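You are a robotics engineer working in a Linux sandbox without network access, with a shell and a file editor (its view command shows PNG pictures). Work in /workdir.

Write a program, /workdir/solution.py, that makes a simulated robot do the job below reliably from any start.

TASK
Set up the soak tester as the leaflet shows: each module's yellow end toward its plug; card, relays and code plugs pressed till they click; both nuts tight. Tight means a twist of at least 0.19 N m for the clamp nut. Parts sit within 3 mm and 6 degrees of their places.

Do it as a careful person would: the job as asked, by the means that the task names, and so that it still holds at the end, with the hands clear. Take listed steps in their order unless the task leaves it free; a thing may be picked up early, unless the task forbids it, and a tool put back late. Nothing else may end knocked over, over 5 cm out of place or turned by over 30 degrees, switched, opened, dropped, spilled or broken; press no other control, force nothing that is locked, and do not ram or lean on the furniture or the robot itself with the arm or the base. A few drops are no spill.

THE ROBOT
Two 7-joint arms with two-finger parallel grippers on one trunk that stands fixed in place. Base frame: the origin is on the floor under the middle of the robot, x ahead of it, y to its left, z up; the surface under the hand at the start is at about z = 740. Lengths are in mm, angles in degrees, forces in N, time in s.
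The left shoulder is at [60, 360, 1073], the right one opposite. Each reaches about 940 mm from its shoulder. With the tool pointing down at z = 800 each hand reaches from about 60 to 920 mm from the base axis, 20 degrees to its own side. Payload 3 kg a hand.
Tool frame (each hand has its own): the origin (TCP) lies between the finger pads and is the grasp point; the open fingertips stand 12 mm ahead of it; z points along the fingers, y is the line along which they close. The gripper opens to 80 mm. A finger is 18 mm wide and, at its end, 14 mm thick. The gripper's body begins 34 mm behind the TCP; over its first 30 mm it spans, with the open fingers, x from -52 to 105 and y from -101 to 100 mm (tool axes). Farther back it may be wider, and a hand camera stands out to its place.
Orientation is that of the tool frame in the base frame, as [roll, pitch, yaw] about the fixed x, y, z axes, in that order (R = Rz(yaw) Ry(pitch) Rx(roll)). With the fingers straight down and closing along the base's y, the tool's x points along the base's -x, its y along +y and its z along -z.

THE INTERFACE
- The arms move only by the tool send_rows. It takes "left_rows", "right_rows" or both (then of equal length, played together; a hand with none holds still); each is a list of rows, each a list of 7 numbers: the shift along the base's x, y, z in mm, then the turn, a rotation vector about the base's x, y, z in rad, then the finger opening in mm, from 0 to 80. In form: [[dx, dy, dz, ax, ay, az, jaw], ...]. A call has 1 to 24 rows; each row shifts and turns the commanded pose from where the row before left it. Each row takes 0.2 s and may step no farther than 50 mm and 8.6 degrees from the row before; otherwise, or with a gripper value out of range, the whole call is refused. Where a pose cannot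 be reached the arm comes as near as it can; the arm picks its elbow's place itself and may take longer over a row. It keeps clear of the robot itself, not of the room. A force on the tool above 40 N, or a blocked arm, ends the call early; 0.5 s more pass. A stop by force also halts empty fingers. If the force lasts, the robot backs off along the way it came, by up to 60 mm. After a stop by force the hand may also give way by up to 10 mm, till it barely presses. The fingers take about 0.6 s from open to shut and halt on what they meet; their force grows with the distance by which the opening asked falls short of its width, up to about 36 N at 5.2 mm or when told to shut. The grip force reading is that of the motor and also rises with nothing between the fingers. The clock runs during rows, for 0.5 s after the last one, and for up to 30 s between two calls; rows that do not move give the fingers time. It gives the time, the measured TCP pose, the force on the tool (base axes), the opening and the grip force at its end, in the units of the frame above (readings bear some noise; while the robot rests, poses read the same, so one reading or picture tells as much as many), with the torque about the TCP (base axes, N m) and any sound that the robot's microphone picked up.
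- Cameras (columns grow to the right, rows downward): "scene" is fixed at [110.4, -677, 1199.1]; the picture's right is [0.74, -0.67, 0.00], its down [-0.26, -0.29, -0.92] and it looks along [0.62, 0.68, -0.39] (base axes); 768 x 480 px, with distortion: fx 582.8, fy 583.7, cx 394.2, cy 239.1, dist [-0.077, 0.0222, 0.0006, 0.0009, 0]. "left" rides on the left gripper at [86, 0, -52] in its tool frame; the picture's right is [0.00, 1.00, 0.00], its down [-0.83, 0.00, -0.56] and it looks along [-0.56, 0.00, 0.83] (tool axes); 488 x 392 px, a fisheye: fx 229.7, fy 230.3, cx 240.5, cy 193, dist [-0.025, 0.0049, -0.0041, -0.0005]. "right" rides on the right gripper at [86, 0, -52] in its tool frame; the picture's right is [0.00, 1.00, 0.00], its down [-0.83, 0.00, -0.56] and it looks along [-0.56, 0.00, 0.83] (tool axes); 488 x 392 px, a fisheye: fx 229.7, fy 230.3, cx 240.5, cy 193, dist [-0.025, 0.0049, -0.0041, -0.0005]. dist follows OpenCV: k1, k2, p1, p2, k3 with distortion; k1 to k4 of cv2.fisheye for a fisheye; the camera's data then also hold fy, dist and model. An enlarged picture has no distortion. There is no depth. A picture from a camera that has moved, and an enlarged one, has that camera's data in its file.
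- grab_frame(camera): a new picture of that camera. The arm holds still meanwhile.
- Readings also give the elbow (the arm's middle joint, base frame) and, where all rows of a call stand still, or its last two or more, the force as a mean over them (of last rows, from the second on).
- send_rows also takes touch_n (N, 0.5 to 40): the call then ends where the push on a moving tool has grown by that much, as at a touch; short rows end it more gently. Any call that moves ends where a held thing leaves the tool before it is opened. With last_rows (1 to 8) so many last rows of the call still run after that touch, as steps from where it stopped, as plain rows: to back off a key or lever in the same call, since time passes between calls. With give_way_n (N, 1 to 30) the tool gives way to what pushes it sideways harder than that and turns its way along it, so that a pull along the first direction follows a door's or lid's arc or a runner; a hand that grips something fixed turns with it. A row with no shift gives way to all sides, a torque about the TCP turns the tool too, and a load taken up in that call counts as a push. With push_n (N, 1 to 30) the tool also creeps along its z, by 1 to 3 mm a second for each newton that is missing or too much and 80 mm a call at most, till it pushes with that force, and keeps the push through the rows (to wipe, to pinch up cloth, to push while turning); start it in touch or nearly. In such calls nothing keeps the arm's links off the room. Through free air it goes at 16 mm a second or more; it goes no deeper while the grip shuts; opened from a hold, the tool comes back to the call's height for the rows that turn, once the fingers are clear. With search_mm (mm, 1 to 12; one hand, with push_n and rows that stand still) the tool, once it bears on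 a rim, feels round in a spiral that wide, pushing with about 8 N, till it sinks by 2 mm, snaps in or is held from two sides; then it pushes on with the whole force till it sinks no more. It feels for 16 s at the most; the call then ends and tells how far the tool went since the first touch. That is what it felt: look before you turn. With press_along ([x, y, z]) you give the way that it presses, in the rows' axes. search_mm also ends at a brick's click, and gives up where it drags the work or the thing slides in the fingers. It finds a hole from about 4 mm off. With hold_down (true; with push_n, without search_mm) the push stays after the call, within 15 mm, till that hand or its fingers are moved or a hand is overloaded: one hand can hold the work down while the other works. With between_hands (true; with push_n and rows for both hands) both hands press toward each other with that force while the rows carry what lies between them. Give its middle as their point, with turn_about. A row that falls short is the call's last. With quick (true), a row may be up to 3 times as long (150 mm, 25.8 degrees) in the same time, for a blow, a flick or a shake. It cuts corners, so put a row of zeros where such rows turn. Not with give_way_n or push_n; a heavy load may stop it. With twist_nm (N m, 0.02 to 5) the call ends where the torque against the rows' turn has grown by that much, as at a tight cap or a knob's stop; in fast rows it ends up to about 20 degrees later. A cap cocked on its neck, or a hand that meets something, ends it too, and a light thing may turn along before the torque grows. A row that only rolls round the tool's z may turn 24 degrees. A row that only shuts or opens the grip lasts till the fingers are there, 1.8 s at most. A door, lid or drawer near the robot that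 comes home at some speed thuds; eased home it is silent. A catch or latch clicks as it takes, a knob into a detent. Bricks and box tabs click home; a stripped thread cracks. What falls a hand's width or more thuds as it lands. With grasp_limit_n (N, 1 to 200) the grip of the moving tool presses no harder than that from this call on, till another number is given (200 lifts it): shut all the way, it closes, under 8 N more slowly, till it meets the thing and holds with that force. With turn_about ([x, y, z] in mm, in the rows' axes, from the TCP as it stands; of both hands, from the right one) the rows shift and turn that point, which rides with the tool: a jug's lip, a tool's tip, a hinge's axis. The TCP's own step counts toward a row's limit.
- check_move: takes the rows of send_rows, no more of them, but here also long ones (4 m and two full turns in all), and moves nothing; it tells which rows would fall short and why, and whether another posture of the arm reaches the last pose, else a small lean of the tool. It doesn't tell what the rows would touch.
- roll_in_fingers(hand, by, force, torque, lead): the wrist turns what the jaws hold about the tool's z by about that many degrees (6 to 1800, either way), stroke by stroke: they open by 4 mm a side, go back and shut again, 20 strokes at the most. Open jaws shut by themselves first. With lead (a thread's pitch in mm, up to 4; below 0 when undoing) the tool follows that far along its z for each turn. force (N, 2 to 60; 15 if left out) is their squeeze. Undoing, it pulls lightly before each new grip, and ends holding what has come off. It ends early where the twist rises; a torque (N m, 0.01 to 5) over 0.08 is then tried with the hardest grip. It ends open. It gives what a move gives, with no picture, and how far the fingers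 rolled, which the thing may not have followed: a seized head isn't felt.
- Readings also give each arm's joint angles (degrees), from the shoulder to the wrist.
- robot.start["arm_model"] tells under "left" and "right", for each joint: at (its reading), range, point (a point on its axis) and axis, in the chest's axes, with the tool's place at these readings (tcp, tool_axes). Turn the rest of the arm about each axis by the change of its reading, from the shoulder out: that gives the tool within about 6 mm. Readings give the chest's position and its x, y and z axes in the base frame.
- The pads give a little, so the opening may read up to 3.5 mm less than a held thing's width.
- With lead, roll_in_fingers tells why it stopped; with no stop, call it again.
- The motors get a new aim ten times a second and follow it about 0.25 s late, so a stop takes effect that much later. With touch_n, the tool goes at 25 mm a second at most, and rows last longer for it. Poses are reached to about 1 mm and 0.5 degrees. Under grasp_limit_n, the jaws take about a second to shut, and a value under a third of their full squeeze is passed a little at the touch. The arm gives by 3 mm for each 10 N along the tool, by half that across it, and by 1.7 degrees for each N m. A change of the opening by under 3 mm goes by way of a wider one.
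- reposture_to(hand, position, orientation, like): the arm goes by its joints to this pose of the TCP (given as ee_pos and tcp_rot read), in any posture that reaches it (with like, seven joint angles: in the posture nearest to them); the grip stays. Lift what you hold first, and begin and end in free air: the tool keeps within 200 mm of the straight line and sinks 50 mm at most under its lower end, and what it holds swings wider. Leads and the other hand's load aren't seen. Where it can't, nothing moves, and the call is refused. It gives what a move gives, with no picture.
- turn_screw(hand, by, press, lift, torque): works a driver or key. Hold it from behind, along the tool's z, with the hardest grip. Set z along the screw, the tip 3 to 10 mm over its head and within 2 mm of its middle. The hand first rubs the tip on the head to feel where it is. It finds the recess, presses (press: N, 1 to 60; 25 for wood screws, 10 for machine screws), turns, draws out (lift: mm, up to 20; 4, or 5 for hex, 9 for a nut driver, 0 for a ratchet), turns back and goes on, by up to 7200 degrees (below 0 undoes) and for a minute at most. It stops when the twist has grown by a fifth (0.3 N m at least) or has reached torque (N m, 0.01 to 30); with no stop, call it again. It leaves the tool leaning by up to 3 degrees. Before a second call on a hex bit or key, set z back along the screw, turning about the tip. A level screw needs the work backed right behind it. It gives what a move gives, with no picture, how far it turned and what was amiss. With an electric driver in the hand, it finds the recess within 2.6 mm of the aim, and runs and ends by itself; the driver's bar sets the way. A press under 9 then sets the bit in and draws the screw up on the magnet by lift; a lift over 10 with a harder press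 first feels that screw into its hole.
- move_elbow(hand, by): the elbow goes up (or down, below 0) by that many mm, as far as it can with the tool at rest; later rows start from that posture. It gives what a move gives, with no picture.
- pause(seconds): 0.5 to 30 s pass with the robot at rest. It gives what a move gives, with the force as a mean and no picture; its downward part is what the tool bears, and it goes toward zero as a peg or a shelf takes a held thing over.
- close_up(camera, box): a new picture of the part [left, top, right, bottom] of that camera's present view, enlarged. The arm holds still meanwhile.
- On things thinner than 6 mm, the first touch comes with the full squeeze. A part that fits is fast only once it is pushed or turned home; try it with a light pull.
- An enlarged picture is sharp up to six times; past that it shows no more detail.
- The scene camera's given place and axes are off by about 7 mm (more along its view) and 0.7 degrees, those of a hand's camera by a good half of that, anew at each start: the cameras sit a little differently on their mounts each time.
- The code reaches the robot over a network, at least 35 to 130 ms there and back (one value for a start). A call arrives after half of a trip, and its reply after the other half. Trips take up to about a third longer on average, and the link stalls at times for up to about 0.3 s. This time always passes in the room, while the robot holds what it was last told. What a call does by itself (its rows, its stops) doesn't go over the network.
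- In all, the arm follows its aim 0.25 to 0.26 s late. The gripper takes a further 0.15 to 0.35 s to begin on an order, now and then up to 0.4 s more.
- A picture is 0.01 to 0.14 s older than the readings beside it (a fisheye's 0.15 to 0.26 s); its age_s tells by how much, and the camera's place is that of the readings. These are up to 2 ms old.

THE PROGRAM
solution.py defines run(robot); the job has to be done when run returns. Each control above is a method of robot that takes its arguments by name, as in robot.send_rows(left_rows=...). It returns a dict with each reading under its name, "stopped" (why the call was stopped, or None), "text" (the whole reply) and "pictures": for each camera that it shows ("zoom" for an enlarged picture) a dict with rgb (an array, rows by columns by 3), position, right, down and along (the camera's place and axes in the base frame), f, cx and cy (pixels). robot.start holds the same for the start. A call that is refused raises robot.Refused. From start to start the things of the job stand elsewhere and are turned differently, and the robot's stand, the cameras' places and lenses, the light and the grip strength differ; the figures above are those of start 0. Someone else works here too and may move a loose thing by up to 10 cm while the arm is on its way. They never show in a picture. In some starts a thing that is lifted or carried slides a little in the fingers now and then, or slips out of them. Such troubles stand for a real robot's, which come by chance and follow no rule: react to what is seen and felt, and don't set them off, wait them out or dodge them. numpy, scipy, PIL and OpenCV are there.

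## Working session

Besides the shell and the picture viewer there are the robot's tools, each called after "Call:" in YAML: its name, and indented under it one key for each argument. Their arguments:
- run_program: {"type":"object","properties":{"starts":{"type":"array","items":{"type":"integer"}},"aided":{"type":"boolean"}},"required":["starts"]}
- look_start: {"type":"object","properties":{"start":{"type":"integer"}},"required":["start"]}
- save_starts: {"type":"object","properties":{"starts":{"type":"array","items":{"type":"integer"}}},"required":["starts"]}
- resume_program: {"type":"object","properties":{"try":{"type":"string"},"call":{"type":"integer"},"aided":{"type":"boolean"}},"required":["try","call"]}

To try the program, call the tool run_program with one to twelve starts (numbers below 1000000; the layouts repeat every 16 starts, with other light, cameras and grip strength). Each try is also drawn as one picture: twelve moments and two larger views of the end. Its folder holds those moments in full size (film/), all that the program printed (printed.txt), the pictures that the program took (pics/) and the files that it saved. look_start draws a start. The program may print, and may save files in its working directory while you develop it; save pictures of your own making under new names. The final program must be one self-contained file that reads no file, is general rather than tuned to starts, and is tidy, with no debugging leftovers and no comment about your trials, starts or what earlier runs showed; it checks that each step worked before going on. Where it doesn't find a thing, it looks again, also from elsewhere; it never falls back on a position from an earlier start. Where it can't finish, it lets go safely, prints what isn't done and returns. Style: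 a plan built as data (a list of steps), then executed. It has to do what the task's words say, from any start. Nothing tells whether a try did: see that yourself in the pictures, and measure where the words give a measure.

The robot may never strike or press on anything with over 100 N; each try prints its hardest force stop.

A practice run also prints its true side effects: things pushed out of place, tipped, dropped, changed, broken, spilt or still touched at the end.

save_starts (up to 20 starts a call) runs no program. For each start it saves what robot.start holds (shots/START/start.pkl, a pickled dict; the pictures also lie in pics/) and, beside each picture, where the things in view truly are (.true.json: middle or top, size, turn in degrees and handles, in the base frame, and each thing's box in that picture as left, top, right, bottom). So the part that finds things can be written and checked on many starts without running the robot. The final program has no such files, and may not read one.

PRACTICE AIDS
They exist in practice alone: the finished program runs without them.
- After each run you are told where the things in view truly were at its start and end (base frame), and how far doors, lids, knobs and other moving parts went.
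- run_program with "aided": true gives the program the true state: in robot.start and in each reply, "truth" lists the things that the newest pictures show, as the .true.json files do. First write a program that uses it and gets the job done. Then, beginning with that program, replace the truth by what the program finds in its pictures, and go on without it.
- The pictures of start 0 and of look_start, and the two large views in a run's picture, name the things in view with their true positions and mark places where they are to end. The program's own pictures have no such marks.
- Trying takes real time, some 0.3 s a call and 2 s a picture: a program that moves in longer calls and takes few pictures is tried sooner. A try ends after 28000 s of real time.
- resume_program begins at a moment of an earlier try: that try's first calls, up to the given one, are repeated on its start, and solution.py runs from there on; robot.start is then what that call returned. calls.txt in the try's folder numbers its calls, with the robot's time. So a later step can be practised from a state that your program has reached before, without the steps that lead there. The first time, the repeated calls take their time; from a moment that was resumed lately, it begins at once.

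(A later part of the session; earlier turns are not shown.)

```bash
cd /workdir && cat src/c_strays.py src/d_plan.py
```

```text
# ---------------------------------------------------------------- parts that lie anyhow

def paint_of(kind, count=200):
    """Points all over the part, by their colour, each with its outward normal."""
    random, pieces = np.random.default_rng(0), [shape for shape in kind.shapes if shape.colour]
    hulls = [ConvexHull(np.vstack([shape.corners, shape.corners - 2.5 * np.array(shape.facing or (0, 0, 0))]))
             for shape in pieces]
    total, paint = sum(hull.area for hull in hulls), {}
    for shape, hull in zip(pieces, hulls):
        triangles = hull.points[hull.simplices]
        areas = np.linalg.norm(np.cross(*(triangles[:, 1:] - triangles[:, :1]).transpose(1, 0, 2)), axis=1)
        chosen = np.searchsorted(np.cumsum(areas), np.arange(0.5, count * hull.area / total) * 2 * total / count)
        chosen = np.minimum(chosen, len(areas) - 1)
        points = np.einsum('nk,nkd->nd', random.dirichlet((1, 1, 1), len(chosen)), triangles[chosen])
        normals = hull.equations[chosen, :3]
        bare = normals @ shape.facing > 0.5 if shape.facing else np.ones(len(points), bool)
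        for other in hulls:
            if other is not hull:
                bare &= (points @ other.equations[:, :3].T + other.equations[:, 3]).max(1) > 0
        paint[shape.colour] = np.vstack([paint.get(shape.colour, np.zeros((0, 6))), np.c_[points, normals][bare]])
    return paint


PAINT = {kind: paint_of(kind) for kind in KINDS}


def over_plate(point):
    return PLATE.distance(point[None] * [1, 1, 0])[0] < 1


def depth_in_ground(points):
    """How far each point is within the bench or the tester's plate."""
    inside = (PLATE.half - np.abs(points - PLATE.pose[:3, 3]))[..., :2].min(-1)
    return np.maximum(np.maximum(np.minimum(inside, -points[..., 2]), BENCH - points[..., 2]), 0)


def evidence(view, kind, point, known, solids):
    """For each of the part's colours a picture that speaks for or against the part showing there.

    It is near 0 where a known thing has that colour or may hide the part.
    """
    grid = np.mgrid[:view.size[1]:8, :view.size[0]:8][::-1].transpose(1, 2, 0) + 3.5
    level = view.on_level(grid.reshape(-1, 2), point[2])
    hidden = np.min([box.entry(view.eye, level, 0.5) for box in solids + view.hand()], axis=0) < 1
    against = cv2.resize(0.7 * (hidden.reshape(grid.shape[:2]) - 1.0), view.size)
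    return {colour: np.where(view.colour(colour), (1 - 0.9 * view.covered(known[colour]))
                             * (1 - 0.6 * view.covered(BARE_METAL * (colour == 'white'))), against).astype(np.float32)
            for colour in PAINT[kind]}


def paint_search(views, kind, point, known, solids):
    """Poses near a point at which the part covers as much of its colours in the views as it can."""
    random, middle = np.random.default_rng(0), kind.box.pose[:3, 3]
    pictures = [evidence(view, kind, point, known, solids) for view in views]

    def scores(turns, places, maps):
        total, axes = np.zeros(len(places)), turns.as_matrix().transpose(0, 2, 1)
        for colour, paint in PAINT[kind].items():
            points, normals = (paint[:, :3] - middle) @ axes + places[:, None], paint[:, 3:] @ axes
            total -= 0.3 * len(views) * np.maximum(depth_in_ground(points) - 0.5, 0).sum(1)
            for view, picture in zip(views, maps):
                sight = (view.eye - point) / np.linalg.norm(view.eye - point)
                q = view.project(points.reshape(-1, 3)).astype(np.float32).reshape(len(places), -1, 2)
                total += (cv2.remap(picture[colour], q, None, cv2.INTER_LINEAR) * np.maximum(normals @ sight, 0)).sum(1)
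        return total

    strides = np.maximum(np.array(kind.size) / 20, 0.8)
    twists = np.minimum(0.3 / np.maximum(np.roll(strides, 1), np.roll(strides, 2)), 0.15)
    turns = Rotation.random(1200, random_state=0)
    if kind is BAR:
        turns = Rotation.from_euler('yxz', random.normal(size=(1200, 3)) * [15, 5, 180], degrees=True)
    places = point + turns.apply(random.normal(size=(1200, 3)) * 4 * strides)
    for size, rounds, keep in ((4, 8, 500), (2.5, 12, 200), (1.5, 20, 80), (0.7, 30, 80)):
        maps = [{colour: cv2.GaussianBlur(image, (0, 0), 0.4 * size * max(view.pixels_per_mm(point), 3))
                 for colour, image in picture.items()} for view, picture in zip(views, pictures)]
        best = scores(turns, places, maps)
        for _ in range(rounds):
            jolt = random.normal(size=(2, len(best), 3)) * size * random.uniform(0, 1, (2, len(best), 1))
            tried = turns * Rotation.from_rotvec(twists * jolt[0]), places + turns.apply(strides * jolt[1])
            score = scores(*tried, maps)
            better = (score > best)[:, None]
            turns = Rotation.from_quat(np.where(better, tried[0].as_quat(), turns.as_quat()))
            places, best = np.where(better, tried[1], places), np.maximum(score, best)
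        order = np.argsort(-best)[:keep]
        turns, places, best = turns[order], places[order], best[order]
    poses = []
    for v, place, score in zip(turns.as_rotvec(), places, best):
        pose = shift(*place) @ turn(*np.degrees(v)) @ shift(*-middle)
        if score > 0.6 * best[0] > 0 and not any(alike(kind, pose, other) for other in poses):
            poses.append(pose)
    return poses[:12]


def alike(kind, a, b):
    return any(angle_between(a @ turn(z=yaw), b) < 15 for yaw in kind.turns) and gap(a, b) < 5


def mix_ups(kind, pose):
    """The other ways in which the part would fill about the same space."""
    poses = [pose]
    for v in Rotation.create_group('O').as_rotvec(degrees=True):
        other = pose @ kind.box.pose @ turn(*v) @ inverse(kind.box.pose)
        if (np.abs(np.abs(turn(*v)[:3, :3]) @ kind.size - kind.size).max() < 3.5
                and not any(alike(kind, other, p) for p in poses)):
            poses.append(other)
    return poses


def grounded(kind, pose):
    return shift(z=BENCH - apply(pose, SKINS[kind])[:, 2].min()) @ pose


def resting(kind, point):
    """Poses in which the part lies on one of its faces, on the plate or the bench, round a point."""
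    ground = shift(z=-BENCH if over_plate(point) else 0)
    poses = [turn(z=yaw) @ lie for lie in (turn(), turn(x=90), turn(y=90)) for yaw in range(0, 180, 15)]
    return [ground @ grounded(kind, shift(*(point - kind.middle(pose))) @ pose) for pose in poses]


def levelled(kind, pose):
    """The pose after the part has tipped about its middle onto the face that it would come to lie on."""
    faces = np.eye(3)[:1] if kind is CARD else np.eye(3)
    up = pose[:3, :3] @ max([*faces, *-faces], key=lambda axis: pose[2, :3] @ axis)
    slant = np.degrees(np.cross(up, UP) / np.sinc(np.arccos(min(up[2], 1)) / np.pi))
    return shift(*kind.middle(pose)) @ turn(*slant) @ shift(*-kind.middle(pose)) @ pose


def locate(views, kind, point, known, solids):
    """The pose of a part that lies anyhow near a point, or None. Its edges tell which way up it is."""
    def best_of(poses):
        fits = [fit(views, kind, pose, (3, 3, 3, 8, 8, 8), (4, 2, 1, 0.6, 0.4), solids) for pose in poses]
        fits = [found for found in fits if depth_in_ground(apply(found.pose, SKINS[kind])).max() < 3]
        log('  locate', kind.name, *[f'{f.count}/{f.share:.2f}/{tilt_of(f.pose):.0f}' for f in sorted(fits, key=lambda f: -f.count * f.share ** 2)[:2]], end='')  #DBG
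        return max(fits, key=lambda found: found.count * found.share ** 2, default=Fit(shift(*point)))

    poses = paint_search(views, kind, point, known, solids)
    found = best_of(mix_ups(kind, best_of(poses).pose))
    if poses and found.share < 0.8 and kind is not BAR:
        found = best_of([found.pose, *mix_ups(kind, best_of(resting(kind, kind.middle(poses[0]))).pose)])
    if found.share < 0.55:
        return None
    pose = min((found.pose @ turn(z=yaw) for yaw in (range(90) if kind is NUT else [0])), key=lambda p: abs(p[2, 1]))
    flat = fit(views, kind, levelled(kind, pose), (3, 3, 3, 0.01, 0.01, 8), (2, 1, 0.6, 0.4), solids)
    lies_flat = kind is not CARD and angle_between(pose, levelled(kind, pose)) < 9 and flat.count > 0.88 * found.count
    return flat.pose if lies_flat else pose


def odd_patches(views, kind, known):
    """Points where the views show a patch of a part's main colours that no known thing accounts for.

    Each comes with a measure of how unlike the part it is; a white one on bare metal may be a gleam.
    """
    area = np.prod(sorted(kind.size)[1:]) * (0.3 if kind is CARD else 0.8)
    for view, colour in product(views, ('green', 'white') if kind is CARD else [kind.colour]):
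        scale = view.pixels_per_mm(view.on_level(view.size / 2, 0)[0])
        explained = cv2.dilate(view.covered(known[colour] + view.hand()[:-1]), np.ones((int(2 * scale) * 2 + 1,) * 2))
        mask = cv2.morphologyEx(view.colour(colour) & ~explained, cv2.MORPH_OPEN, np.ones((int(scale) * 2 + 1,) * 2))
        count, labels, stats, middles = cv2.connectedComponentsWithStats(mask)
        on_metal = np.bincount(labels.ravel(), view.covered(BARE_METAL).ravel(), count) * (colour == 'white')
        for pixels, gleaming, middle in zip(stats[1:, 4], on_metal[1:], middles[1:]):
            point = view.on_level(middle, 9)[0]
            if not over_plate(point):
                point = view.on_level(middle, BENCH + 8)[0]
            unlike = abs(np.log(pixels / view.pixels_per_mm(point) ** 2 / area))
            if on_bench(point) and unlike < 2.3:
                yield point, unlike + 2 * gleaming / pixels + 2 * (point[0] < -215)


# ---------------------------------------------------------------- grips, clearance and routes

@dataclass
class Handling:
    """How a kind of part is held and put in.

    tips: heights of the fingertips over its underside, the best first; offsets: shifts of the grip
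    along the pads; entry: how far over its seat it first meets its guides; drop: from how far over
    its seat it may be let go.
    """
    tips: tuple
    entry: float
    offsets: tuple = (0,)
    drop: float = 0.0
    clicks: bool = False
    rolls: tuple = (0,)


HANDLING = {SOCKET: Handling((3, 5), 7.2, (0, 6, -6), drop=3.0),
            MODULE: Handling((2.8,), 2.8, (0, 3, -3), drop=0.75),
            CARD: Handling((28,), 6.5, clicks=True),
            RELAY: Handling((6, 10, 14.5), 6.7, (0, 3, -3), clicks=True),
            BAR: Handling((17,), STUD_TOP, (0, 25, -25, 50, -50, 70, -70, 90, -90), rolls=(0, 8, 14, 20, 26, 30)),
            NUT: Handling((4, 8), STUD_TOP - 34),
            **{kind: Handling((4, 8, 12), 6.7, (0, 3, -3), clicks=True) for kind in PLUGS}}


@dataclass
class Grip:
    """The tool's pose in a part's frame, the width between the pads and what speaks against it.

    A rough grip will do for carrying but not for putting in. A rolled one holds the part by two of
    its edges, and the hand comes and goes at that slant. In a pinch the part may shift as the pads close.
    """
    tool: np.ndarray
    width: float
    cost: float
    rough: bool
    pinch: bool = False

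    def back(self, pose, height):
        """The tool's pose when it is drawn back from a part at this pose."""
        across = pose[:3, :3] @ self.tool[:3, 1]
        way = UP - across * across[2]
        return shift(*way * height / way[2])

    def centred(self, held):
        """The pose in the hand after the pads have squared the part up and brought it to their middle."""
        middle = apply(held, self.tool[:3, 3])
        squaring = np.degrees(np.cross(held[:3, :3] @ self.tool[:3, 1], [0, 1, 0]))
        return shift(middle[0], 0, middle[2]) @ turn(*squaring) @ shift(*-middle) @ held


def grips_of(kind):
    how, grips = HANDLING[kind], []
    yaws = (0, 90, 180, 270)[:{1: 4, 2: 2}.get(len(kind.turns), 1)]
    leans = (0, 4, 8, 12, 16, 20, 25, 30, 35, 40)
    for yaw, lean, tip, offset, roll in product(yaws, {*leans, *(-a for a in leans)}, how.tips, how.offsets,
                                                {*how.rolls, *(-a for a in how.rolls)}):
        width = kind.size[1 if yaw % 180 == 0 else 0]
        if width > 70 or (kind is BAR and abs(lean) > 8):
            continue
        a = np.radians(abs(lean))
        height = tip + TIP * np.cos(a) + 9 * np.sin(a)
        tool = turn(z=yaw) @ shift(offset, 0, height) @ turn(x=roll) @ tool_pose((0, 0, 0), 0, lean)
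        cost = ((lean / 12) ** 2 + (roll / 10) ** 2 + 8 * (tip - how.tips[0]) / (kind.size[2] - tip)
                + 14 * abs(offset) / max(kind.size[:2]))
        rough = bool(roll or abs(offset) > 30 or kind is NUT and lean)
        grips.append(Grip(tool, width + min(abs(roll) / 7, 2.6), cost, rough))
    return sorted(grips, key=lambda grip: grip.cost)


def grips_all_round(kind, pose):
    """Grips from above across any two of a part's faces that stand about upright at this pose."""
    grips, shifts = [], np.array(list(product(np.arange(-9, 9.1, 1.5), np.arange(0, 20, 1.5))))
    pieces = [box for box in kind.solids if box.half.prod() > 0.2 * kind.solids[0].half.prod()]
    pieces += [CARD.box] * (kind is CARD)
    for piece, (across, first, second) in product(pieces, (np.roll(np.eye(3), k, axis=0) for k in range(3))):
        width, centre = 2 * across @ piece.half, piece.pose[:3, 3]
        if not 6 < width < 70 or abs(pose[2, :3] @ across) > 0.5:
            continue
        face = np.array(list(product(np.arange(-29.5, 30), repeat=2))) @ [first, second]
        for side in (-0.5, 0.5):
            face = face[np.min([box.distance(centre + face + side * width * across) for box in kind.solids], 0) < 0.45]
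        for sign, angle in product((1, -1), np.radians(range(0, 360, 5))):
            along, axes = first * np.cos(angle) + second * np.sin(angle), shift(*centre)
            axes[:3, :3] = np.c_[np.cross(sign * across, along), sign * across, along]
            if pose[2, :3] @ along > -0.5:
                continue
            spots = face @ axes[:3, [0, 2]]
            touched = (np.abs(spots + shifts[:, None] - [0, 3]) < 9).all(2)
            for (x, z), area, moment in zip(shifts, touched.sum(1), touched @ spots):
                if area >= 24:
                    cost = 400 / min(area, 160) + np.linalg.norm(moment) / area / 2 + (x / 8) ** 2 + abs(centre[1]) / 20
                    grips.append(Grip(axes @ shift(-x, 0, -z), width, cost, True))
    return grips


def pinches(kind, pose):
    """Grips with upright pads on whatever of a part lies between them, however it lies."""
    points, grips = apply(pose, np.vstack([skin(box, 2) for box in kind.solids])), []
    for yaw, lean in product(range(0, 360, 15), (0, 20, -20, 40, -40)):
        axes = tool_pose(kind.middle(pose), yaw, lean)
        local = apply(inverse(axes), points)
        for x, z in product(np.linspace(-1, 1, 7) * min(np.ptp(local[:, 0]) / 2 + 2, 30), (-17, -14, -11, -8, -5)):
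            pinched = local[(np.abs(local[:, 0] - x) < 9) & (np.abs(local[:, 2] - z - 3) < 9)]
            if len(pinched) > 24 and np.ptp(pinched, axis=0).min() > 4 and np.ptp(pinched[:, 1]) < 68:
                low, high = pinched[:, 1].min(), pinched[:, 1].max()
                span = pinched[pinched[:, 1] > high - 1].mean(0) - pinched[pinched[:, 1] < low + 1].mean(0)
                cost = 25 * np.hypot(*span[::2]) / span[1] + 1000 / min(len(pinched), 200)
                grips.append(Grip(inverse(pose) @ axes @ shift(x, (low + high) / 2, z), high - low, cost, True, True))
    return grips


def skin(box, spacing):
    """Points all over a block's faces."""
    grids = [np.linspace(-1, 1, int(np.ceil(2 * h / spacing)) + 1) for h in box.half]
    points = np.stack(np.meshgrid(*grids), -1).reshape(-1, 3)
    return apply(box.pose, points[np.abs(points).max(1) > 0.999] * box.half)


def hand_skin():
    """Points on the hand: place when shut, side that they open to, and berth to give."""
    rows = []
    for box in fingers(0):
        points = skin(box, 3.5)
        berth = 0.0 if box.pose[2, 3] > 0 else 0.5
        rows.append(np.c_[points, np.tile([np.sign(box.pose[1, 3]), berth], (len(points), 1))])
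    for box in [*PALM, WRIST]:
        points = skin(box, 7)
        points = points[box.distance(points) < 3]
        rows.append(np.c_[points, np.tile([0, 3.0], (len(points), 1))])
    return np.vstack(rows)


HAND = hand_skin()
HAND_CORNERS = np.vstack([np.c_[box.corners(), np.full(8, berth)]
                          for boxes, berth in ((fingers(30), 0.0), (PALM, 3.0)) for box in boxes])
GRIPS = {kind: grips_of(kind) for kind in KINDS}
SKINS = {kind: np.vstack([skin(box, 4) for box in kind.solids]) for kind in KINDS}


def room_round(points, berths, solids, enough):
    """The least clearance between the points and the bench or solids, as far as it is under enough."""
    least = min(enough, np.min(points[:, 2] - BENCH - berths))
    for box in solids:
        near = (np.abs(points - box.pose[:3, 3]) < np.abs(box.pose[:3, :3]) @ box.half + enough + 3).all(1)
        if near.any():
            least = min(least, np.min(box.distance(points[near]) - berths[near]))
    return least


def room_for_hand(tool, opening, solids, enough=5.0):
    points = apply(tool, HAND[:, :3] + np.outer(HAND[:, 3], [0, opening / 2, 0]))
    near = [box for box in solids if np.linalg.norm(box.pose[:3, 3] - tool[:3, 3]) - np.linalg.norm(box.half) < 200]
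    top = max([BENCH] + [box.pose[2, 3] + np.abs(box.pose[2, :3]) @ box.half for box in near])
    low = points[:, 2] < top + enough + 3
    return room_round(points[low], HAND[low, 4], near, enough) if low.any() else enough


def room_for_part(kind, pose, solids, enough=5.0):
    points = apply(pose, SKINS[kind])
    return room_round(points, np.zeros(len(points)), solids, enough)


@dataclass(eq=False)
class Part:
    kind: Kind
    pose: np.ndarray
    seated: bool = False

    @property
    def astray(self):
        """Whether it neither stands on the bench nor sits in its seat."""
        return not self.seated and (tilt_of(self.pose) > 6 or self.pose[2, 3] > BENCH + 9)


@dataclass
class Leg:
    """One carry: the arm takes the part at its start pose with a grip and brings it to the goal.

    The play is by how much wider than the grip the fingers are as they come down.
    """
    cost: float
    arm: Arm
    part: Part
    grip: Grip
    start: np.ndarray
    goal: np.ndarray
    final: bool
    play: float = 9.0


def stance(arm, kind, grip, pose, solids, at_seat, coming_from=None):
    """The cost of holding a part at a pose with this grip, and the best of the part's like turns.

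    A long part should not have to swing far on its way there.
    """
    best = (np.inf, None)
    lift, play = (HANDLING[kind].drop, 4) if at_seat else (0, 7)
    for yaw in kind.turns:
        turned = pose @ turn(z=yaw)
        tool = turned @ grip.tool
        cost = arm.effort(tool) + (yaw_of(tool @ DOWN) / 80) ** 2
        if coming_from is not None and cost < best[0]:
            cost += ((arm.heading(tool) - arm.heading(coming_from @ grip.tool)) * max(kind.size) / 1e4) ** 2
        if cost < best[0]:
            room = room_for_hand(shift(z=lift) @ tool, grip.width + play, solids)
            if room >= 0.5 and cost + 6 / room - 1.2 < best[0]:
                best = (cost + 6 / room - 1.2, turned)
    return best


def taking_cost(arms, part, solids):
    least = np.inf
    for grip, arm in product(GRIPS[part.kind], arms):
        if grip.cost < least:
            least = min(least, grip.cost + stance(arm, part.kind, grip, part.pose, solids, False)[0])
    return least


def best_leg(arms, part, goal, solids, final, bound):
    """The cheapest carry of a part to a goal, if one costs less than the bound."""
    best = None
    for grip, arm in product(GRIPS[part.kind], arms):
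        if grip.cost >= bound:
            break
        if final and grip.rough:
            continue
        if not any(arm.reaches(goal @ turn(z=yaw) @ grip.tool) for yaw in part.kind.turns[:2]):
            continue
        taking, start = stance(arm, part.kind, grip, part.pose, solids, False)
        if grip.cost + taking < bound:
            putting, end = stance(arm, part.kind, grip, goal, solids, final, start)
            if grip.cost + taking + putting < bound:
                bound = grip.cost + taking + putting
                best = Leg(bound, arm, part, grip, start, end, final)
    return best


def free_spots(kind, solids, near):
    """A few places on the bench in front of the tester with room for the part, the handiest first."""
    spots = []
    for x, y in product(range(-190 if kind is not BAR else -150, -100, 20), range(-180, 181, 20)):
        pose = shift(x, y, BENCH)
        points = apply(pose, SKINS[kind][::5])
        room = min(box.distance(points).min() for box in solids)
        if room > 12:
            spots.append((np.hypot(x - near[0], y - near[1]) / 12 - min(room, 42), pose))
    chosen = []
    for _, pose in sorted(spots, key=lambda spot: spot[0]):
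        if len(chosen) < 4 and all(gap(pose, other) > 55 for other in chosen):
            chosen.append(pose)
    return chosen


def settling(kind, up):
    """The cost of letting a part go with this direction of its own upward: the quarter turns that it
    then still lacks, and how far it tips before it lies. The card can only lie flat."""
    if kind is CARD:
        return np.inf if abs(up[0]) < 0.5 else 15 * (1 - abs(up[0]))
    _, aside, down = np.argsort(np.abs(up))
    slant = np.arccos(min(abs(up[down]), 1)) / np.arctan2(kind.size[aside], kind.size[down])
    if slant > 0.55 or kind is BAR and abs(up[1]) > 0.05:
        return np.inf
    return 40 * (1 - np.sign(up[2]) * (down == 2)) + 30 * slant ** 2


@cache
def ways_to_lie(kind, axis):
    """Poses on the bench, turned about one of the part's axes, and what it costs to let it go in each."""
    poses = [turn(x=90 * (axis == 2)) @ turn(*np.eye(3)[axis] * angle) for angle in range(0, 360, 5)]
    poses = [grounded(kind, shift(*-kind.middle(pose)) @ pose) for pose in poses]
    return np.array(poses), np.array([settling(kind, pose[2, :3]) for pose in poses])


def strain(tools):
    """The cost of the hand's lean and nearness to the bench at each of these poses."""
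    room = (tools[:, 2, :3] @ HAND_CORNERS[:, :3].T - HAND_CORNERS[:, 3]).min(1) + tools[:, 2, 3] - BENCH
    return np.where((room > 0.8) & (tools[:, 2, 2] < -0.48), 6 * (1 + tools[:, 2, 2]) + 3 / np.clip(room, 0.8, 3), np.inf)


def best_way_to_lie(kind, grip):
    """The cost and the pose of the best way to put a part down with this grip. A pinch only frees it."""
    if grip.pinch:
        pose = DOWN @ inverse(grip.tool)
        return 85.0, shift(z=BENCH - min(apply(pose, SKINS[kind])[:, 2].min(), -TIP - 1)) @ pose
    poses, costs = ways_to_lie(kind, int(np.abs(grip.tool[:3, 1]).argmax()))
    costs = costs + strain(poses @ grip.tool)
    return costs.min(), poses[costs.argmin()]


def places_to_lie(arm, kind, grip, lying, solids, near):
    """Free places for a part that is let go at this slant, with room for the hand, the handiest first."""
    places = []
    for x, y, yaw in product((-190, -160, -130), range(-240, 241, 40), range(0, 360, 30)):
        pose = shift(x, y) @ turn(z=yaw) @ lying
        tool = pose @ grip.tool
        awkward = arm.effort(tool) + arm.effort(shift(z=50) @ tool)
        if awkward < np.inf:
            length, _, _, spin = arm.joints(tool)
            awkward += abs(length - 590) / 40 + abs(spin + 40) / 60
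            places.append((np.hypot(x - near[0], y - near[1]) / 60 + awkward, pose))
    for berth in (45, 25, 10):
        for _, pose in sorted(places, key=lambda place: place[0]):
            points = apply(pose, SKINS[kind][::5])
            if (points[:, 0].min() > -235 and min(box.distance(points).min() for box in solids) > berth
                    and room_for_hand(shift(z=5) @ pose @ grip.tool, grip.width + 7, solids, 6) > 5):
                yield pose


def best_play(part, grip, solids):
    """The most room that the fingers can have on both their sides as they come down round a part,
    and by how much wider than the grip they are opened for it."""
    solids = solids + [box.at(part.pose) for box in part.kind.solids]
    best = (-np.inf, None)
    for play in (8, 6, 4):
        if best[0] < play / 2 - 0.6:
            best = max(best, (room_for_hand(part.pose @ grip.tool, grip.width + play, solids), play))
    return best


def righting_legs(arms, part, solids):
    """Carries that bring a part to a free place and as near to upright as the hand's lean allows."""
    kind, options = part.kind, []
    for grip in grips_all_round(kind, part.pose) + pinches(kind, part.pose):
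        tool = part.pose @ grip.tool
        cost = grip.cost + strain(tool[None])[0]
        efforts = [(arm.effort(tool), arm) for arm in arms if cost < np.inf and arm.reaches(shift(z=30) @ tool)]
        if efforts:
            letting_go, lying = best_way_to_lie(kind, grip)
            options += [(cost + effort + letting_go, arm, grip, lying) for effort, arm in efforts]
    legs = []
    for cost, arm, grip, lying in sorted(options, key=lambda option: option[0]):
        if cost > min([leg.cost for leg in legs], default=1e9):
            break
        if room_for_hand(part.pose @ grip.tool, grip.width + 4, solids, 0.6) > 0.5:
            room, play = best_play(part, grip, solids)
            if room >= 0.5:
                legs.append(Leg(cost + 10 / room, arm, part, grip, part.pose, lying, False, play))
    for leg in sorted(legs, key=lambda leg: leg.cost):
        for goal in islice(places_to_lie(leg.arm, kind, leg.grip, leg.goal, solids, part.pose[:2, 3]), 12):
            yield replace(leg, goal=goal)


def flat_card_leg(arms, part, seat, solids):
    """A carry of a fallen card straight to its slot: the hand leans one way here and the other way there."""
    best, bound = None, np.inf
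    for grip, yaw, arm in product(grips_all_round(CARD, part.pose), CARD.turns, arms):
        goal = seat @ turn(z=yaw)
        ends = np.array([part.pose, goal]) @ grip.tool
        cost = grip.cost + strain(ends).sum() if grip.width > 55 else np.inf
        if cost < bound:
            cost += sum(arm.effort(shift(z=height) @ tool) / 2 for tool in ends for height in (0, 30))
        if cost < bound:
            rooms = np.array([room_for_hand(tool, grip.width + 8, solids) for tool in ends])
            if rooms.min() >= 0.5 and cost + (3 / rooms).sum() < bound:
                bound = cost + (3 / rooms).sum()
                best = Leg(bound, arm, part, grip, part.pose, goal, True, 8)
    return best
```

```bash
cd /workdir && sed -n 1,340p src/e_cell.py
```

```text
# ---------------------------------------------------------------- the work

@dataclass
class Step:
    """One item of the plan; its action is the name of a method of the cell."""
    action: str
    name: str
    kind: Kind
    seat: np.ndarray = None


NUT_SEATS = (('left', shift(STUD_X, STUD_Y, 34)), ('right', shift(STUD_X, -STUD_Y, 34)))
PLAN = ([Step('gather', kind.name, kind) for kind in (MODULE, RELAY, *PLUGS, NUT)]
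        + [Step('install', f'socket {n}', SOCKET, shift(0, y)) for n, y in enumerate(CHANNELS, 1)]
        + [Step('install', f'module {n}', MODULE, shift(0, y, 8.2)) for n, y in enumerate(CHANNELS, 1)]
        + [Step('install', 'card', CARD, shift(SLOT_X, 0, 2.5))]
        + [Step('install', f'relay {n}', RELAY, shift(RELAY_X, y)) for n, y in enumerate(CHANNELS, 1)]
        + [Step('install', kind.name, kind, shift(PLUG_X, y)) for kind, y in zip(PLUGS, CHANNELS)]
        + [Step('install', 'clamp bar', BAR, shift(STUD_X))]
        + [Step('install', f'{side} nut', NUT, seat) for side, seat in NUT_SEATS]
        + [Step('tighten', f'{side} nut', NUT, seat) for side, seat in NUT_SEATS[::-1]])

ATTEMPTS, CARRIES = 10, 7
HAND_OVER_COST, FARTHEST_LANE = 14.0, 26.0
SEARCH = ((0, 0), (1.1, 0), (-1.1, 0), (0, 0.9), (0, -0.9), (2.2, 0), (-2.2, 0),
          (1.2, 1.1), (-1.2, -1.1), (1.2, -1.1), (-1.2, 1.1), (3.3, 0), (-3.3, 0))
NUT_LEAD, NUT_TORQUES = 1.25, (0.34, 0.28, 0.24, 0.24)
SURVEYS = (((-100, 130, 226), (-100, 330, 226)),
           ((-60, 50, 200), (-60, 240, 200), (-70, 440, 200)),
           ((-140, 90, 260), (-140, 390, 260)))


@dataclass
class Load:
    """A part in the fingers: its pose in the tool's frame, how well it fitted that, and the opening."""
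    leg: Leg
    held: np.ndarray
    share: float
    width: float


def sits(kind, pose, seat):
    """Whether a part at this pose is in its seat."""
    offs = [inverse(seat) @ pose @ turn(z=yaw) for yaw in kind.turns]
    return any(np.hypot(*off[:2, 3]) < 2 and off[2, 3] < 1.3
               and (tilt_of(off) if kind is NUT else np.linalg.norm(turn_of(off))) < 3.5 for off in offs)


class Cell:
    """The two arms and what is known of the things on the bench."""

    def __init__(self, robot):
        self.arms = [Arm(robot, 'left'), Arm(robot, 'right')]
        self.parts, self.holder, self.leaflet = [], [], []
        self.busy, self.load, self.lost_near = None, None, {}

    def solids(self, without=None):
        return (TESTER + self.holder + self.leaflet
                + [box.at(part.pose) for part in self.parts if part is not without for box in part.kind.solids])

    def by_colour(self, without=None):
        """The blocks of the known things, by the colours that they may show."""
        known = defaultdict(lambda: [Box(box.pose, box.half + 14) for box in self.leaflet])
        known['green'] += [PLATE]
        for colour in ('black', 'dark'):
            known[colour] += TESTER[1:] + self.holder
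        for part in self.parts:
            for colour in PAINT[part.kind] if part is not without else ():
                known[colour].append(part.kind.box.at(part.pose))
        return known

    def loose(self, kind):
        return [part for part in self.parts if part.kind is kind and not part.seated]

    def missing(self, kind):
        return (sum(step.kind is kind and step.action == 'install' for step in PLAN)
                - sum(part.kind is kind for part in self.parts))

    def lose(self, part, pose):
        """Forgets a part whose pose is no longer sure, but for where to look for it."""
        self.parts.remove(part)
        self.lost_near[part.kind] = part.kind.middle(pose)

    # ---- moving about

    def park(self, arm):
        place = [PARKING[0], PARKING[1] * arm.side, PARKING[2]]
        goal = inverse(arm.frame) @ tool_pose(place)
        with suppress(OutOfReach):
            arm.move(shift(z=max(0, goal[2, 3] - 90 - arm.aim[2, 3])) @ arm.aim, goal, step=45)
        if arm.twist() > 25 or gap(arm.aim, goal) > 10:
            log('  REPOSTURE', arm.name, arm.reading('joint angles').round())  #DBG
            arm.command('reposture_to', hand=arm.name, position=place, orientation=[180, 0, 180], like=list(POSTURE))
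            arm.restart()

    def use(self, arm):
        """One arm works at a time; the other waits at the side."""
        if self.busy and (self.busy is not arm or arm.twist() > 65):
            self.park(self.busy)
        self.busy = arm

    def travel(self, arm, goal, jaw=None):
        """Goes up, across and down. A load is carried low, and not along the tester's far edge, behind
        which no hand could fetch it."""
        load = self.load
        solids = self.solids(load and load.leg.part)
        opening = load.width if load else max(arm.reading('width'), jaw or 0)
        if jaw and room_for_hand(arm.aim, opening, solids) < 4:
            arm.move(shift(z=45) @ arm.aim, step=20)
        start = arm.aim

        def clear(stops, berth):
            return all(room_for_hand(pose, opening, solids, berth + 1) > berth
                       and (not load or room_for_part(load.leg.part.kind, pose @ load.held, solids, 7) > 6)
                       for a, b in zip(stops, stops[1:]) for pose in
                       arm.between(a, b, np.linspace(0, 1, int(max(gap(a, b) / 8, angle_between(a, b) / 4)) + 2)))

        def way(height, lane):
            a, b = (shift(z=max(0, height - pose[2, 3])) @ pose for pose in (start, goal))
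            if lane is None:
                return [a, b]
            lengths = np.cumsum([abs(a[0, 3] - lane), abs(b[1, 3] - a[1, 3]), abs(b[0, 3] - lane) + 1e-6])
            corners = arm.between(a, b, lengths[:2] / lengths[2])
            for corner, end in zip(corners, (a, b)):
                corner[:2, 3] = lane, end[1, 3]
            return [a, *corners, b]

        if not load and gap(start, goal) < 150 and clear([start, goal], 6):
            arm.move(goal, step=25, jaw=jaw)
            return
        lowest, lanes = min(start[2, 3], goal[2, 3]), [None]
        if load and gap(start, goal) > 30:
            lowest = max(lowest, BENCH + 24 + goal[2, 3] - load.leg.part.kind.corners(goal @ load.held)[:, 2].min())
            nearer = min(start[0, 3], goal[0, 3])
            lanes = [None, nearer] if nearer < FARTHEST_LANE else [FARTHEST_LANE]
        for height, lane in product(np.arange(lowest, 240, 6), lanes):
            stops = way(height, lane)
            if clear(stops, 6 if load else 20):
                break
        else:
            stops = way(140, None)
        stops = [start, *stops, goal]
        arm.move(*(b for a, b in zip(stops, stops[1:]) if gap(a, b) > 0.1 or b is goal),
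                 step=25 if load else 40, jaw=jaw)

    # ---- looking

    def prepare(self):
        """Each hand finds the tester and learns its camera's place and its fingers' reach."""
        for arm in self.arms:
            self.park(arm)
        for arm in self.arms:
            self.use(arm)
            for x, y in ((680, 110), (640, 0), (680, 250), (600, 150)):
                arm.move(tool_pose([x, y * arm.side, 980]))
                arm.gain = bench_gain(arm.picture())
                tester = find_tester(arm.picture())
                if tester is not None:
                    break
            else:
                raise Trouble('the tester is not to be seen')
            arm.work_in(tester)
            for attempt in range(3):
                try:
                    calibrate(arm)
                    gauge_fingers(arm)
                    break
                except Trouble:
                    if attempt == 2:
                        raise
                    arm.move(shift(z=60) @ arm.aim, step=20)

    def survey(self, round_number=0):
        """Looks the bench over with both hands and notes the upright loose parts anew. Returns the views."""
        seen, wide = [], []
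        for arm in sorted(self.arms, key=lambda a: a is not self.busy):
            self.use(arm)
            zooms = []
            for x, y, z in SURVEYS[round_number % len(SURVEYS)]:
                self.travel(arm, tool_pose([x, y * arm.side, z]), jaw=80)
                wide.append(arm.picture())
                zooms += [arm.close_up(prism(rect(middle, y * arm.side, depth, 270), BENCH), 0)
                          for middle, depth in ((-140, 200), (60, 240))]
            seen.append((zooms, wide[-len(zooms) // 2:]))
        self.leaflet = self.leaflet or [box for box in [find_leaflet(wide)] if box]
        before = [part for part in self.parts if not (part.seated or part.astray)]
        self.parts = [part for part in self.parts if part.seated]
        dump('survey', 'bar', [v for zooms, whole in seen for v in zooms + whole], [(p.kind.name, p.pose) for p in before + self.parts])  #DBG
        for kind in KINDS:
            level = BENCH + (6 if kind is CARD else 0)
            solids = [PLATE] + [box.at(part.pose) for part in self.parts for box in part.kind.solids]
            solids += self.holder * (kind is not CARD)
            last_seen = [part.pose for part in before if part.kind is kind]
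            found = [f for zooms, whole in seen if self.missing(kind)
                     for f in recognise(zooms + whole * (kind is BAR), kind, level, solids, last_seen)]
            for f in distinct(found, kind)[:self.missing(kind)]:
                self.parts.append(Part(kind, f.pose))
                if kind is CARD and CARD not in self.lost_near:
                    self.holder = [HOLDER.at(shift(*f.pose[:3, 3]) @ turn(z=yaw_of(f.pose)))]
        log('survey', round_number, {k.name: self.missing(k) for k in KINDS if self.missing(k)}, [b.pose[:2, 3] for b in self.leaflet])  #DBG
        return [view for zooms, _ in seen for view in zooms]

    def take_stock(self, kind, round_number):
        """Surveys the bench, and looks closely at whatever may be a lost part of this kind."""
        for part in self.loose(kind):
            if part.astray:
                self.lose(part, part.pose)
        undisturbed = [part.pose for part in self.loose(kind)]
        views = self.survey(round_number)
        near = [self.lost_near[kind]] if kind in self.lost_near else []
        for part in self.loose(kind):
            if near and all(gap(part.pose, pose) > 3 for pose in undisturbed):
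                self.review(part)
        if not self.missing(kind):
            return
        spots = []
        for spot, _ in sorted(odd_patches(views, kind, self.by_colour()),
                              key=lambda patch: patch[1] + sum(np.linalg.norm(patch[0] - p) for p in near) / 80):
            if all(np.linalg.norm(spot - other) > max(kind.size) for other in spots):
                spots.append(spot)
        log('  odd', near, spots[:6])  #DBG
        for spot in spots[:3] + near:
            pose = self.examine(kind, spot) if self.missing(kind) else None
            if pose is not None:
                self.parts.append(Part(kind, pose))

    def look_round(self, point, size):
        """Close views of a spot from four sides, by the hand that gets the farthest round it."""
        solids, best = self.solids(), (np.inf, None, [])
        for arm in self.arms:
            options = []
            for yaw, lean, ahead, back in product(range(-135, 136, 45), (0, 15, 30), (0, 40, 80), (0, 50)):
                tool = tool_pose(point, yaw, lean) @ shift(-ahead, 0, -70 - 0.8 * min(size, 120) - back)
                ray = (tool @ MOUNT)[:3, 3] - point
                ray /= np.linalg.norm(ray)
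                if ray[2] > 0.57 and arm.effort(tool) < 1 and room_for_hand(tool, 80, solids, 21) > 20:
                    options.append((tool, ray, back / 250))
            chosen = sorted(options, key=lambda option: option[1][2] - option[2])[-1:]
            while len(chosen) < min(4, len(options)):
                chosen.append(min(options, key=lambda option: max(option[1] @ c[1] for c in chosen) + option[2]))
            bunching = sum(a[1] @ b[1] for a, b in combinations(chosen, 2)) - 0.1 * (arm is self.busy)
            if len(chosen) == 4 and bunching < best[0]:
                best = (bunching, arm, [option[0] for option in chosen])
        _, arm, tools = best
        views = []
        for tool in sorted(tools, key=lambda tool: arm.joints(tool)[3]):
            self.use(arm)
            with suppress(OutOfReach):
                self.travel(arm, tool, jaw=80)
            views.append(arm.close_up(prism(circle(*point[:2], size + 24), point[2]), 14))
        return views

    def examine(self, kind, point, part=None):
        """The pose of a part that lies anyhow near a point, or None if no new one is there."""
        views, solids = self.look_round(point, max(kind.size)), self.solids(part)
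        dump('examine', kind.name, views, (point, [(p.kind.name, p.pose) for p in self.parts if p is not part]))  #DBG
        pose = locate(views, kind, point, self.by_colour(part), solids) if views else None
        log(' ->', None if pose is None else (kind.middle(pose), pose[2, :3], round(yaw_of(pose))), 'call', CALLS[0])  #DBG
        if pose is None or any(box.distance(kind.middle(pose)[None])[0] < -1 for box in solids):
            return None
        return pose

    def review(self, part):
        """Sees which way up a part lies that may have tumbled."""
        pose = self.examine(part.kind, part.kind.middle(part.pose), part)
        part.pose = part.pose if pose is None else pose

    def viewpoints(self, arm, kind, pose, hover, solids):
        """Two poses over the hover pose from which the part is seen from well apart."""
        corners = kind.corners(pose)
        axes, rays = turn(z=yaw_of(hover @ DOWN)), []
        for ahead, aside, up in product((-20, 10, 40, 70), (0, 50, -50), np.array([35, 70]) + 0.4 * max(kind.size)):
            tool = shift(*apply(axes, [ahead, aside, up])) @ hover
            lens = arm.lens(tool)
            if (arm.reaches(tool) and lens.inside(lens.project(corners), 12).all()
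                    and room_for_hand(tool, 80, solids, 16) > 15):
                ray = lens.eye - corners.mean(0)
                rays.append((tool, ray / np.linalg.norm(ray)))
        if len(rays) < 2:
            return [shift(z=up) @ hover for up in (90, 45)]
        last = (hover @ MOUNT)[:3, 3] - corners.mean(0)
        last /= np.linalg.norm(last)
        a, b = min(combinations(rays, 2), key=lambda p: max(p[0][1] @ p[1][1], p[0][1] @ last, p[1][1] @ last)
                   - 0.05 * max(p[0][1][2], p[1][1][2]))
        return sorted((a[0], b[0]), key=lambda tool: -tool[2, 3])

    def measure(self, views, part, pose, reaches):
        """The pose of a part that lies about, from close views."""
        kind = part.kind
        lean = 0.15 if kind is not CARD and angle_between(part.pose, levelled(kind, part.pose)) < 1.5 else 3
        yaw = 0.01 if kind is NUT and abs(pose[2, 2]) > 0.99 else 15
        spread = (6, 6, 1 if len(views) > 1 else 0.1, lean, lean, yaw)
        found = max((fit(views, kind, pose, spread, reaches[k:], self.solids(part)) for k in range(len(reaches) - 1)),
                    key=lambda found: found.count)
        log('  seen', len(views), (found.pose - pose)[:3, 3], round(found.share, 2), round(found.last_share, 2), 'z', round(found.pose[2, 3], 1))  #DBG
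        doubtful = found.share < 0.7 and kind is not BAR and coloured(views[0], kind, found.pose) < 0.15
        if doubtful or found.share < 0.55 or found.last_share < 0.42:
            dump('miss', kind.name, views, pose)  #DBG
            raise Trouble(f'the {kind.name} is not where it was')
        return found.pose

    def look_in_hand(self, view, part, held, reaches=(4, 2, 1, 0.6, 0.4), pivoting=False):
        """The part's pose in the tool's frame. One view doesn't tell its distance, so it is taken to
        have slid straight up or down, unless it may have turned between the pads too."""
        about = view.tool if part.kind is BAR else view.tool @ held @ part.kind.box.pose
        axes = shift(*about[:3, 3]) @ turn(z=yaw_of(view.tool @ DOWN))
        spread = (1, 0.5, 3, 0.3, 6, 0.7) if pivoting or part.kind is BAR else (0.02, 0.5, 3, 0.3, 0.02, 0.5)
        found = fit([view], part.kind, view.tool @ held, spread, reaches, self.solids(part), axes)
        return replace(found, pose=inverse(view.tool) @ found.pose)

    # ---- choosing the way

    def toward_seat(self, parts, step):
        """The next carry of one of these parts: straight to the seat, or to a spot for a better grip."""
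        best, bound = None, np.inf
        parts = [part for part in parts if tilt_of(part.pose) < 30]
        for part in parts:
            leg = best_leg(self.arms, part, step.seat, self.solids(part), True, bound)
            best, bound = (leg, leg.cost) if leg else (best, bound)
        if not parts or step.kind is CARD or bound < HAND_OVER_COST:
            return best
        for spot in free_spots(step.kind, self.solids(), (-120, step.seat[1, 3] / 2 + 40 * (step.kind is not NUT))):
            second = best_leg(self.arms, Part(step.kind, spot), step.seat, self.solids(), True, bound - HAND_OVER_COST)
            for part in parts if second else ():
                rest = second.cost + HAND_OVER_COST
                leg = best_leg(self.arms, part, spot, self.solids(part), False, 2 * (bound - rest))
                best, bound = (leg, leg.cost / 2 + rest) if leg else (best, bound)
        return best

    def to_front(self, part):
        """The cheapest carry of a part that stands to a free spot in front of the tester."""
        spots = free_spots(part.kind, self.solids(), (-120, part.pose[1, 3])) if tilt_of(part.pose) < 30 else []
        legs = [best_leg(self.arms, part, spot, self.solids(part), False, np.inf) for spot in spots]
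        return min(filter(None, legs), key=lambda leg: leg.cost, default=None)

    def blocked_later(self, part):
        """Whether the parts that go in before this one will make it much harder to get at."""
        steps = [step for step in PLAN if step.action == 'install']
```

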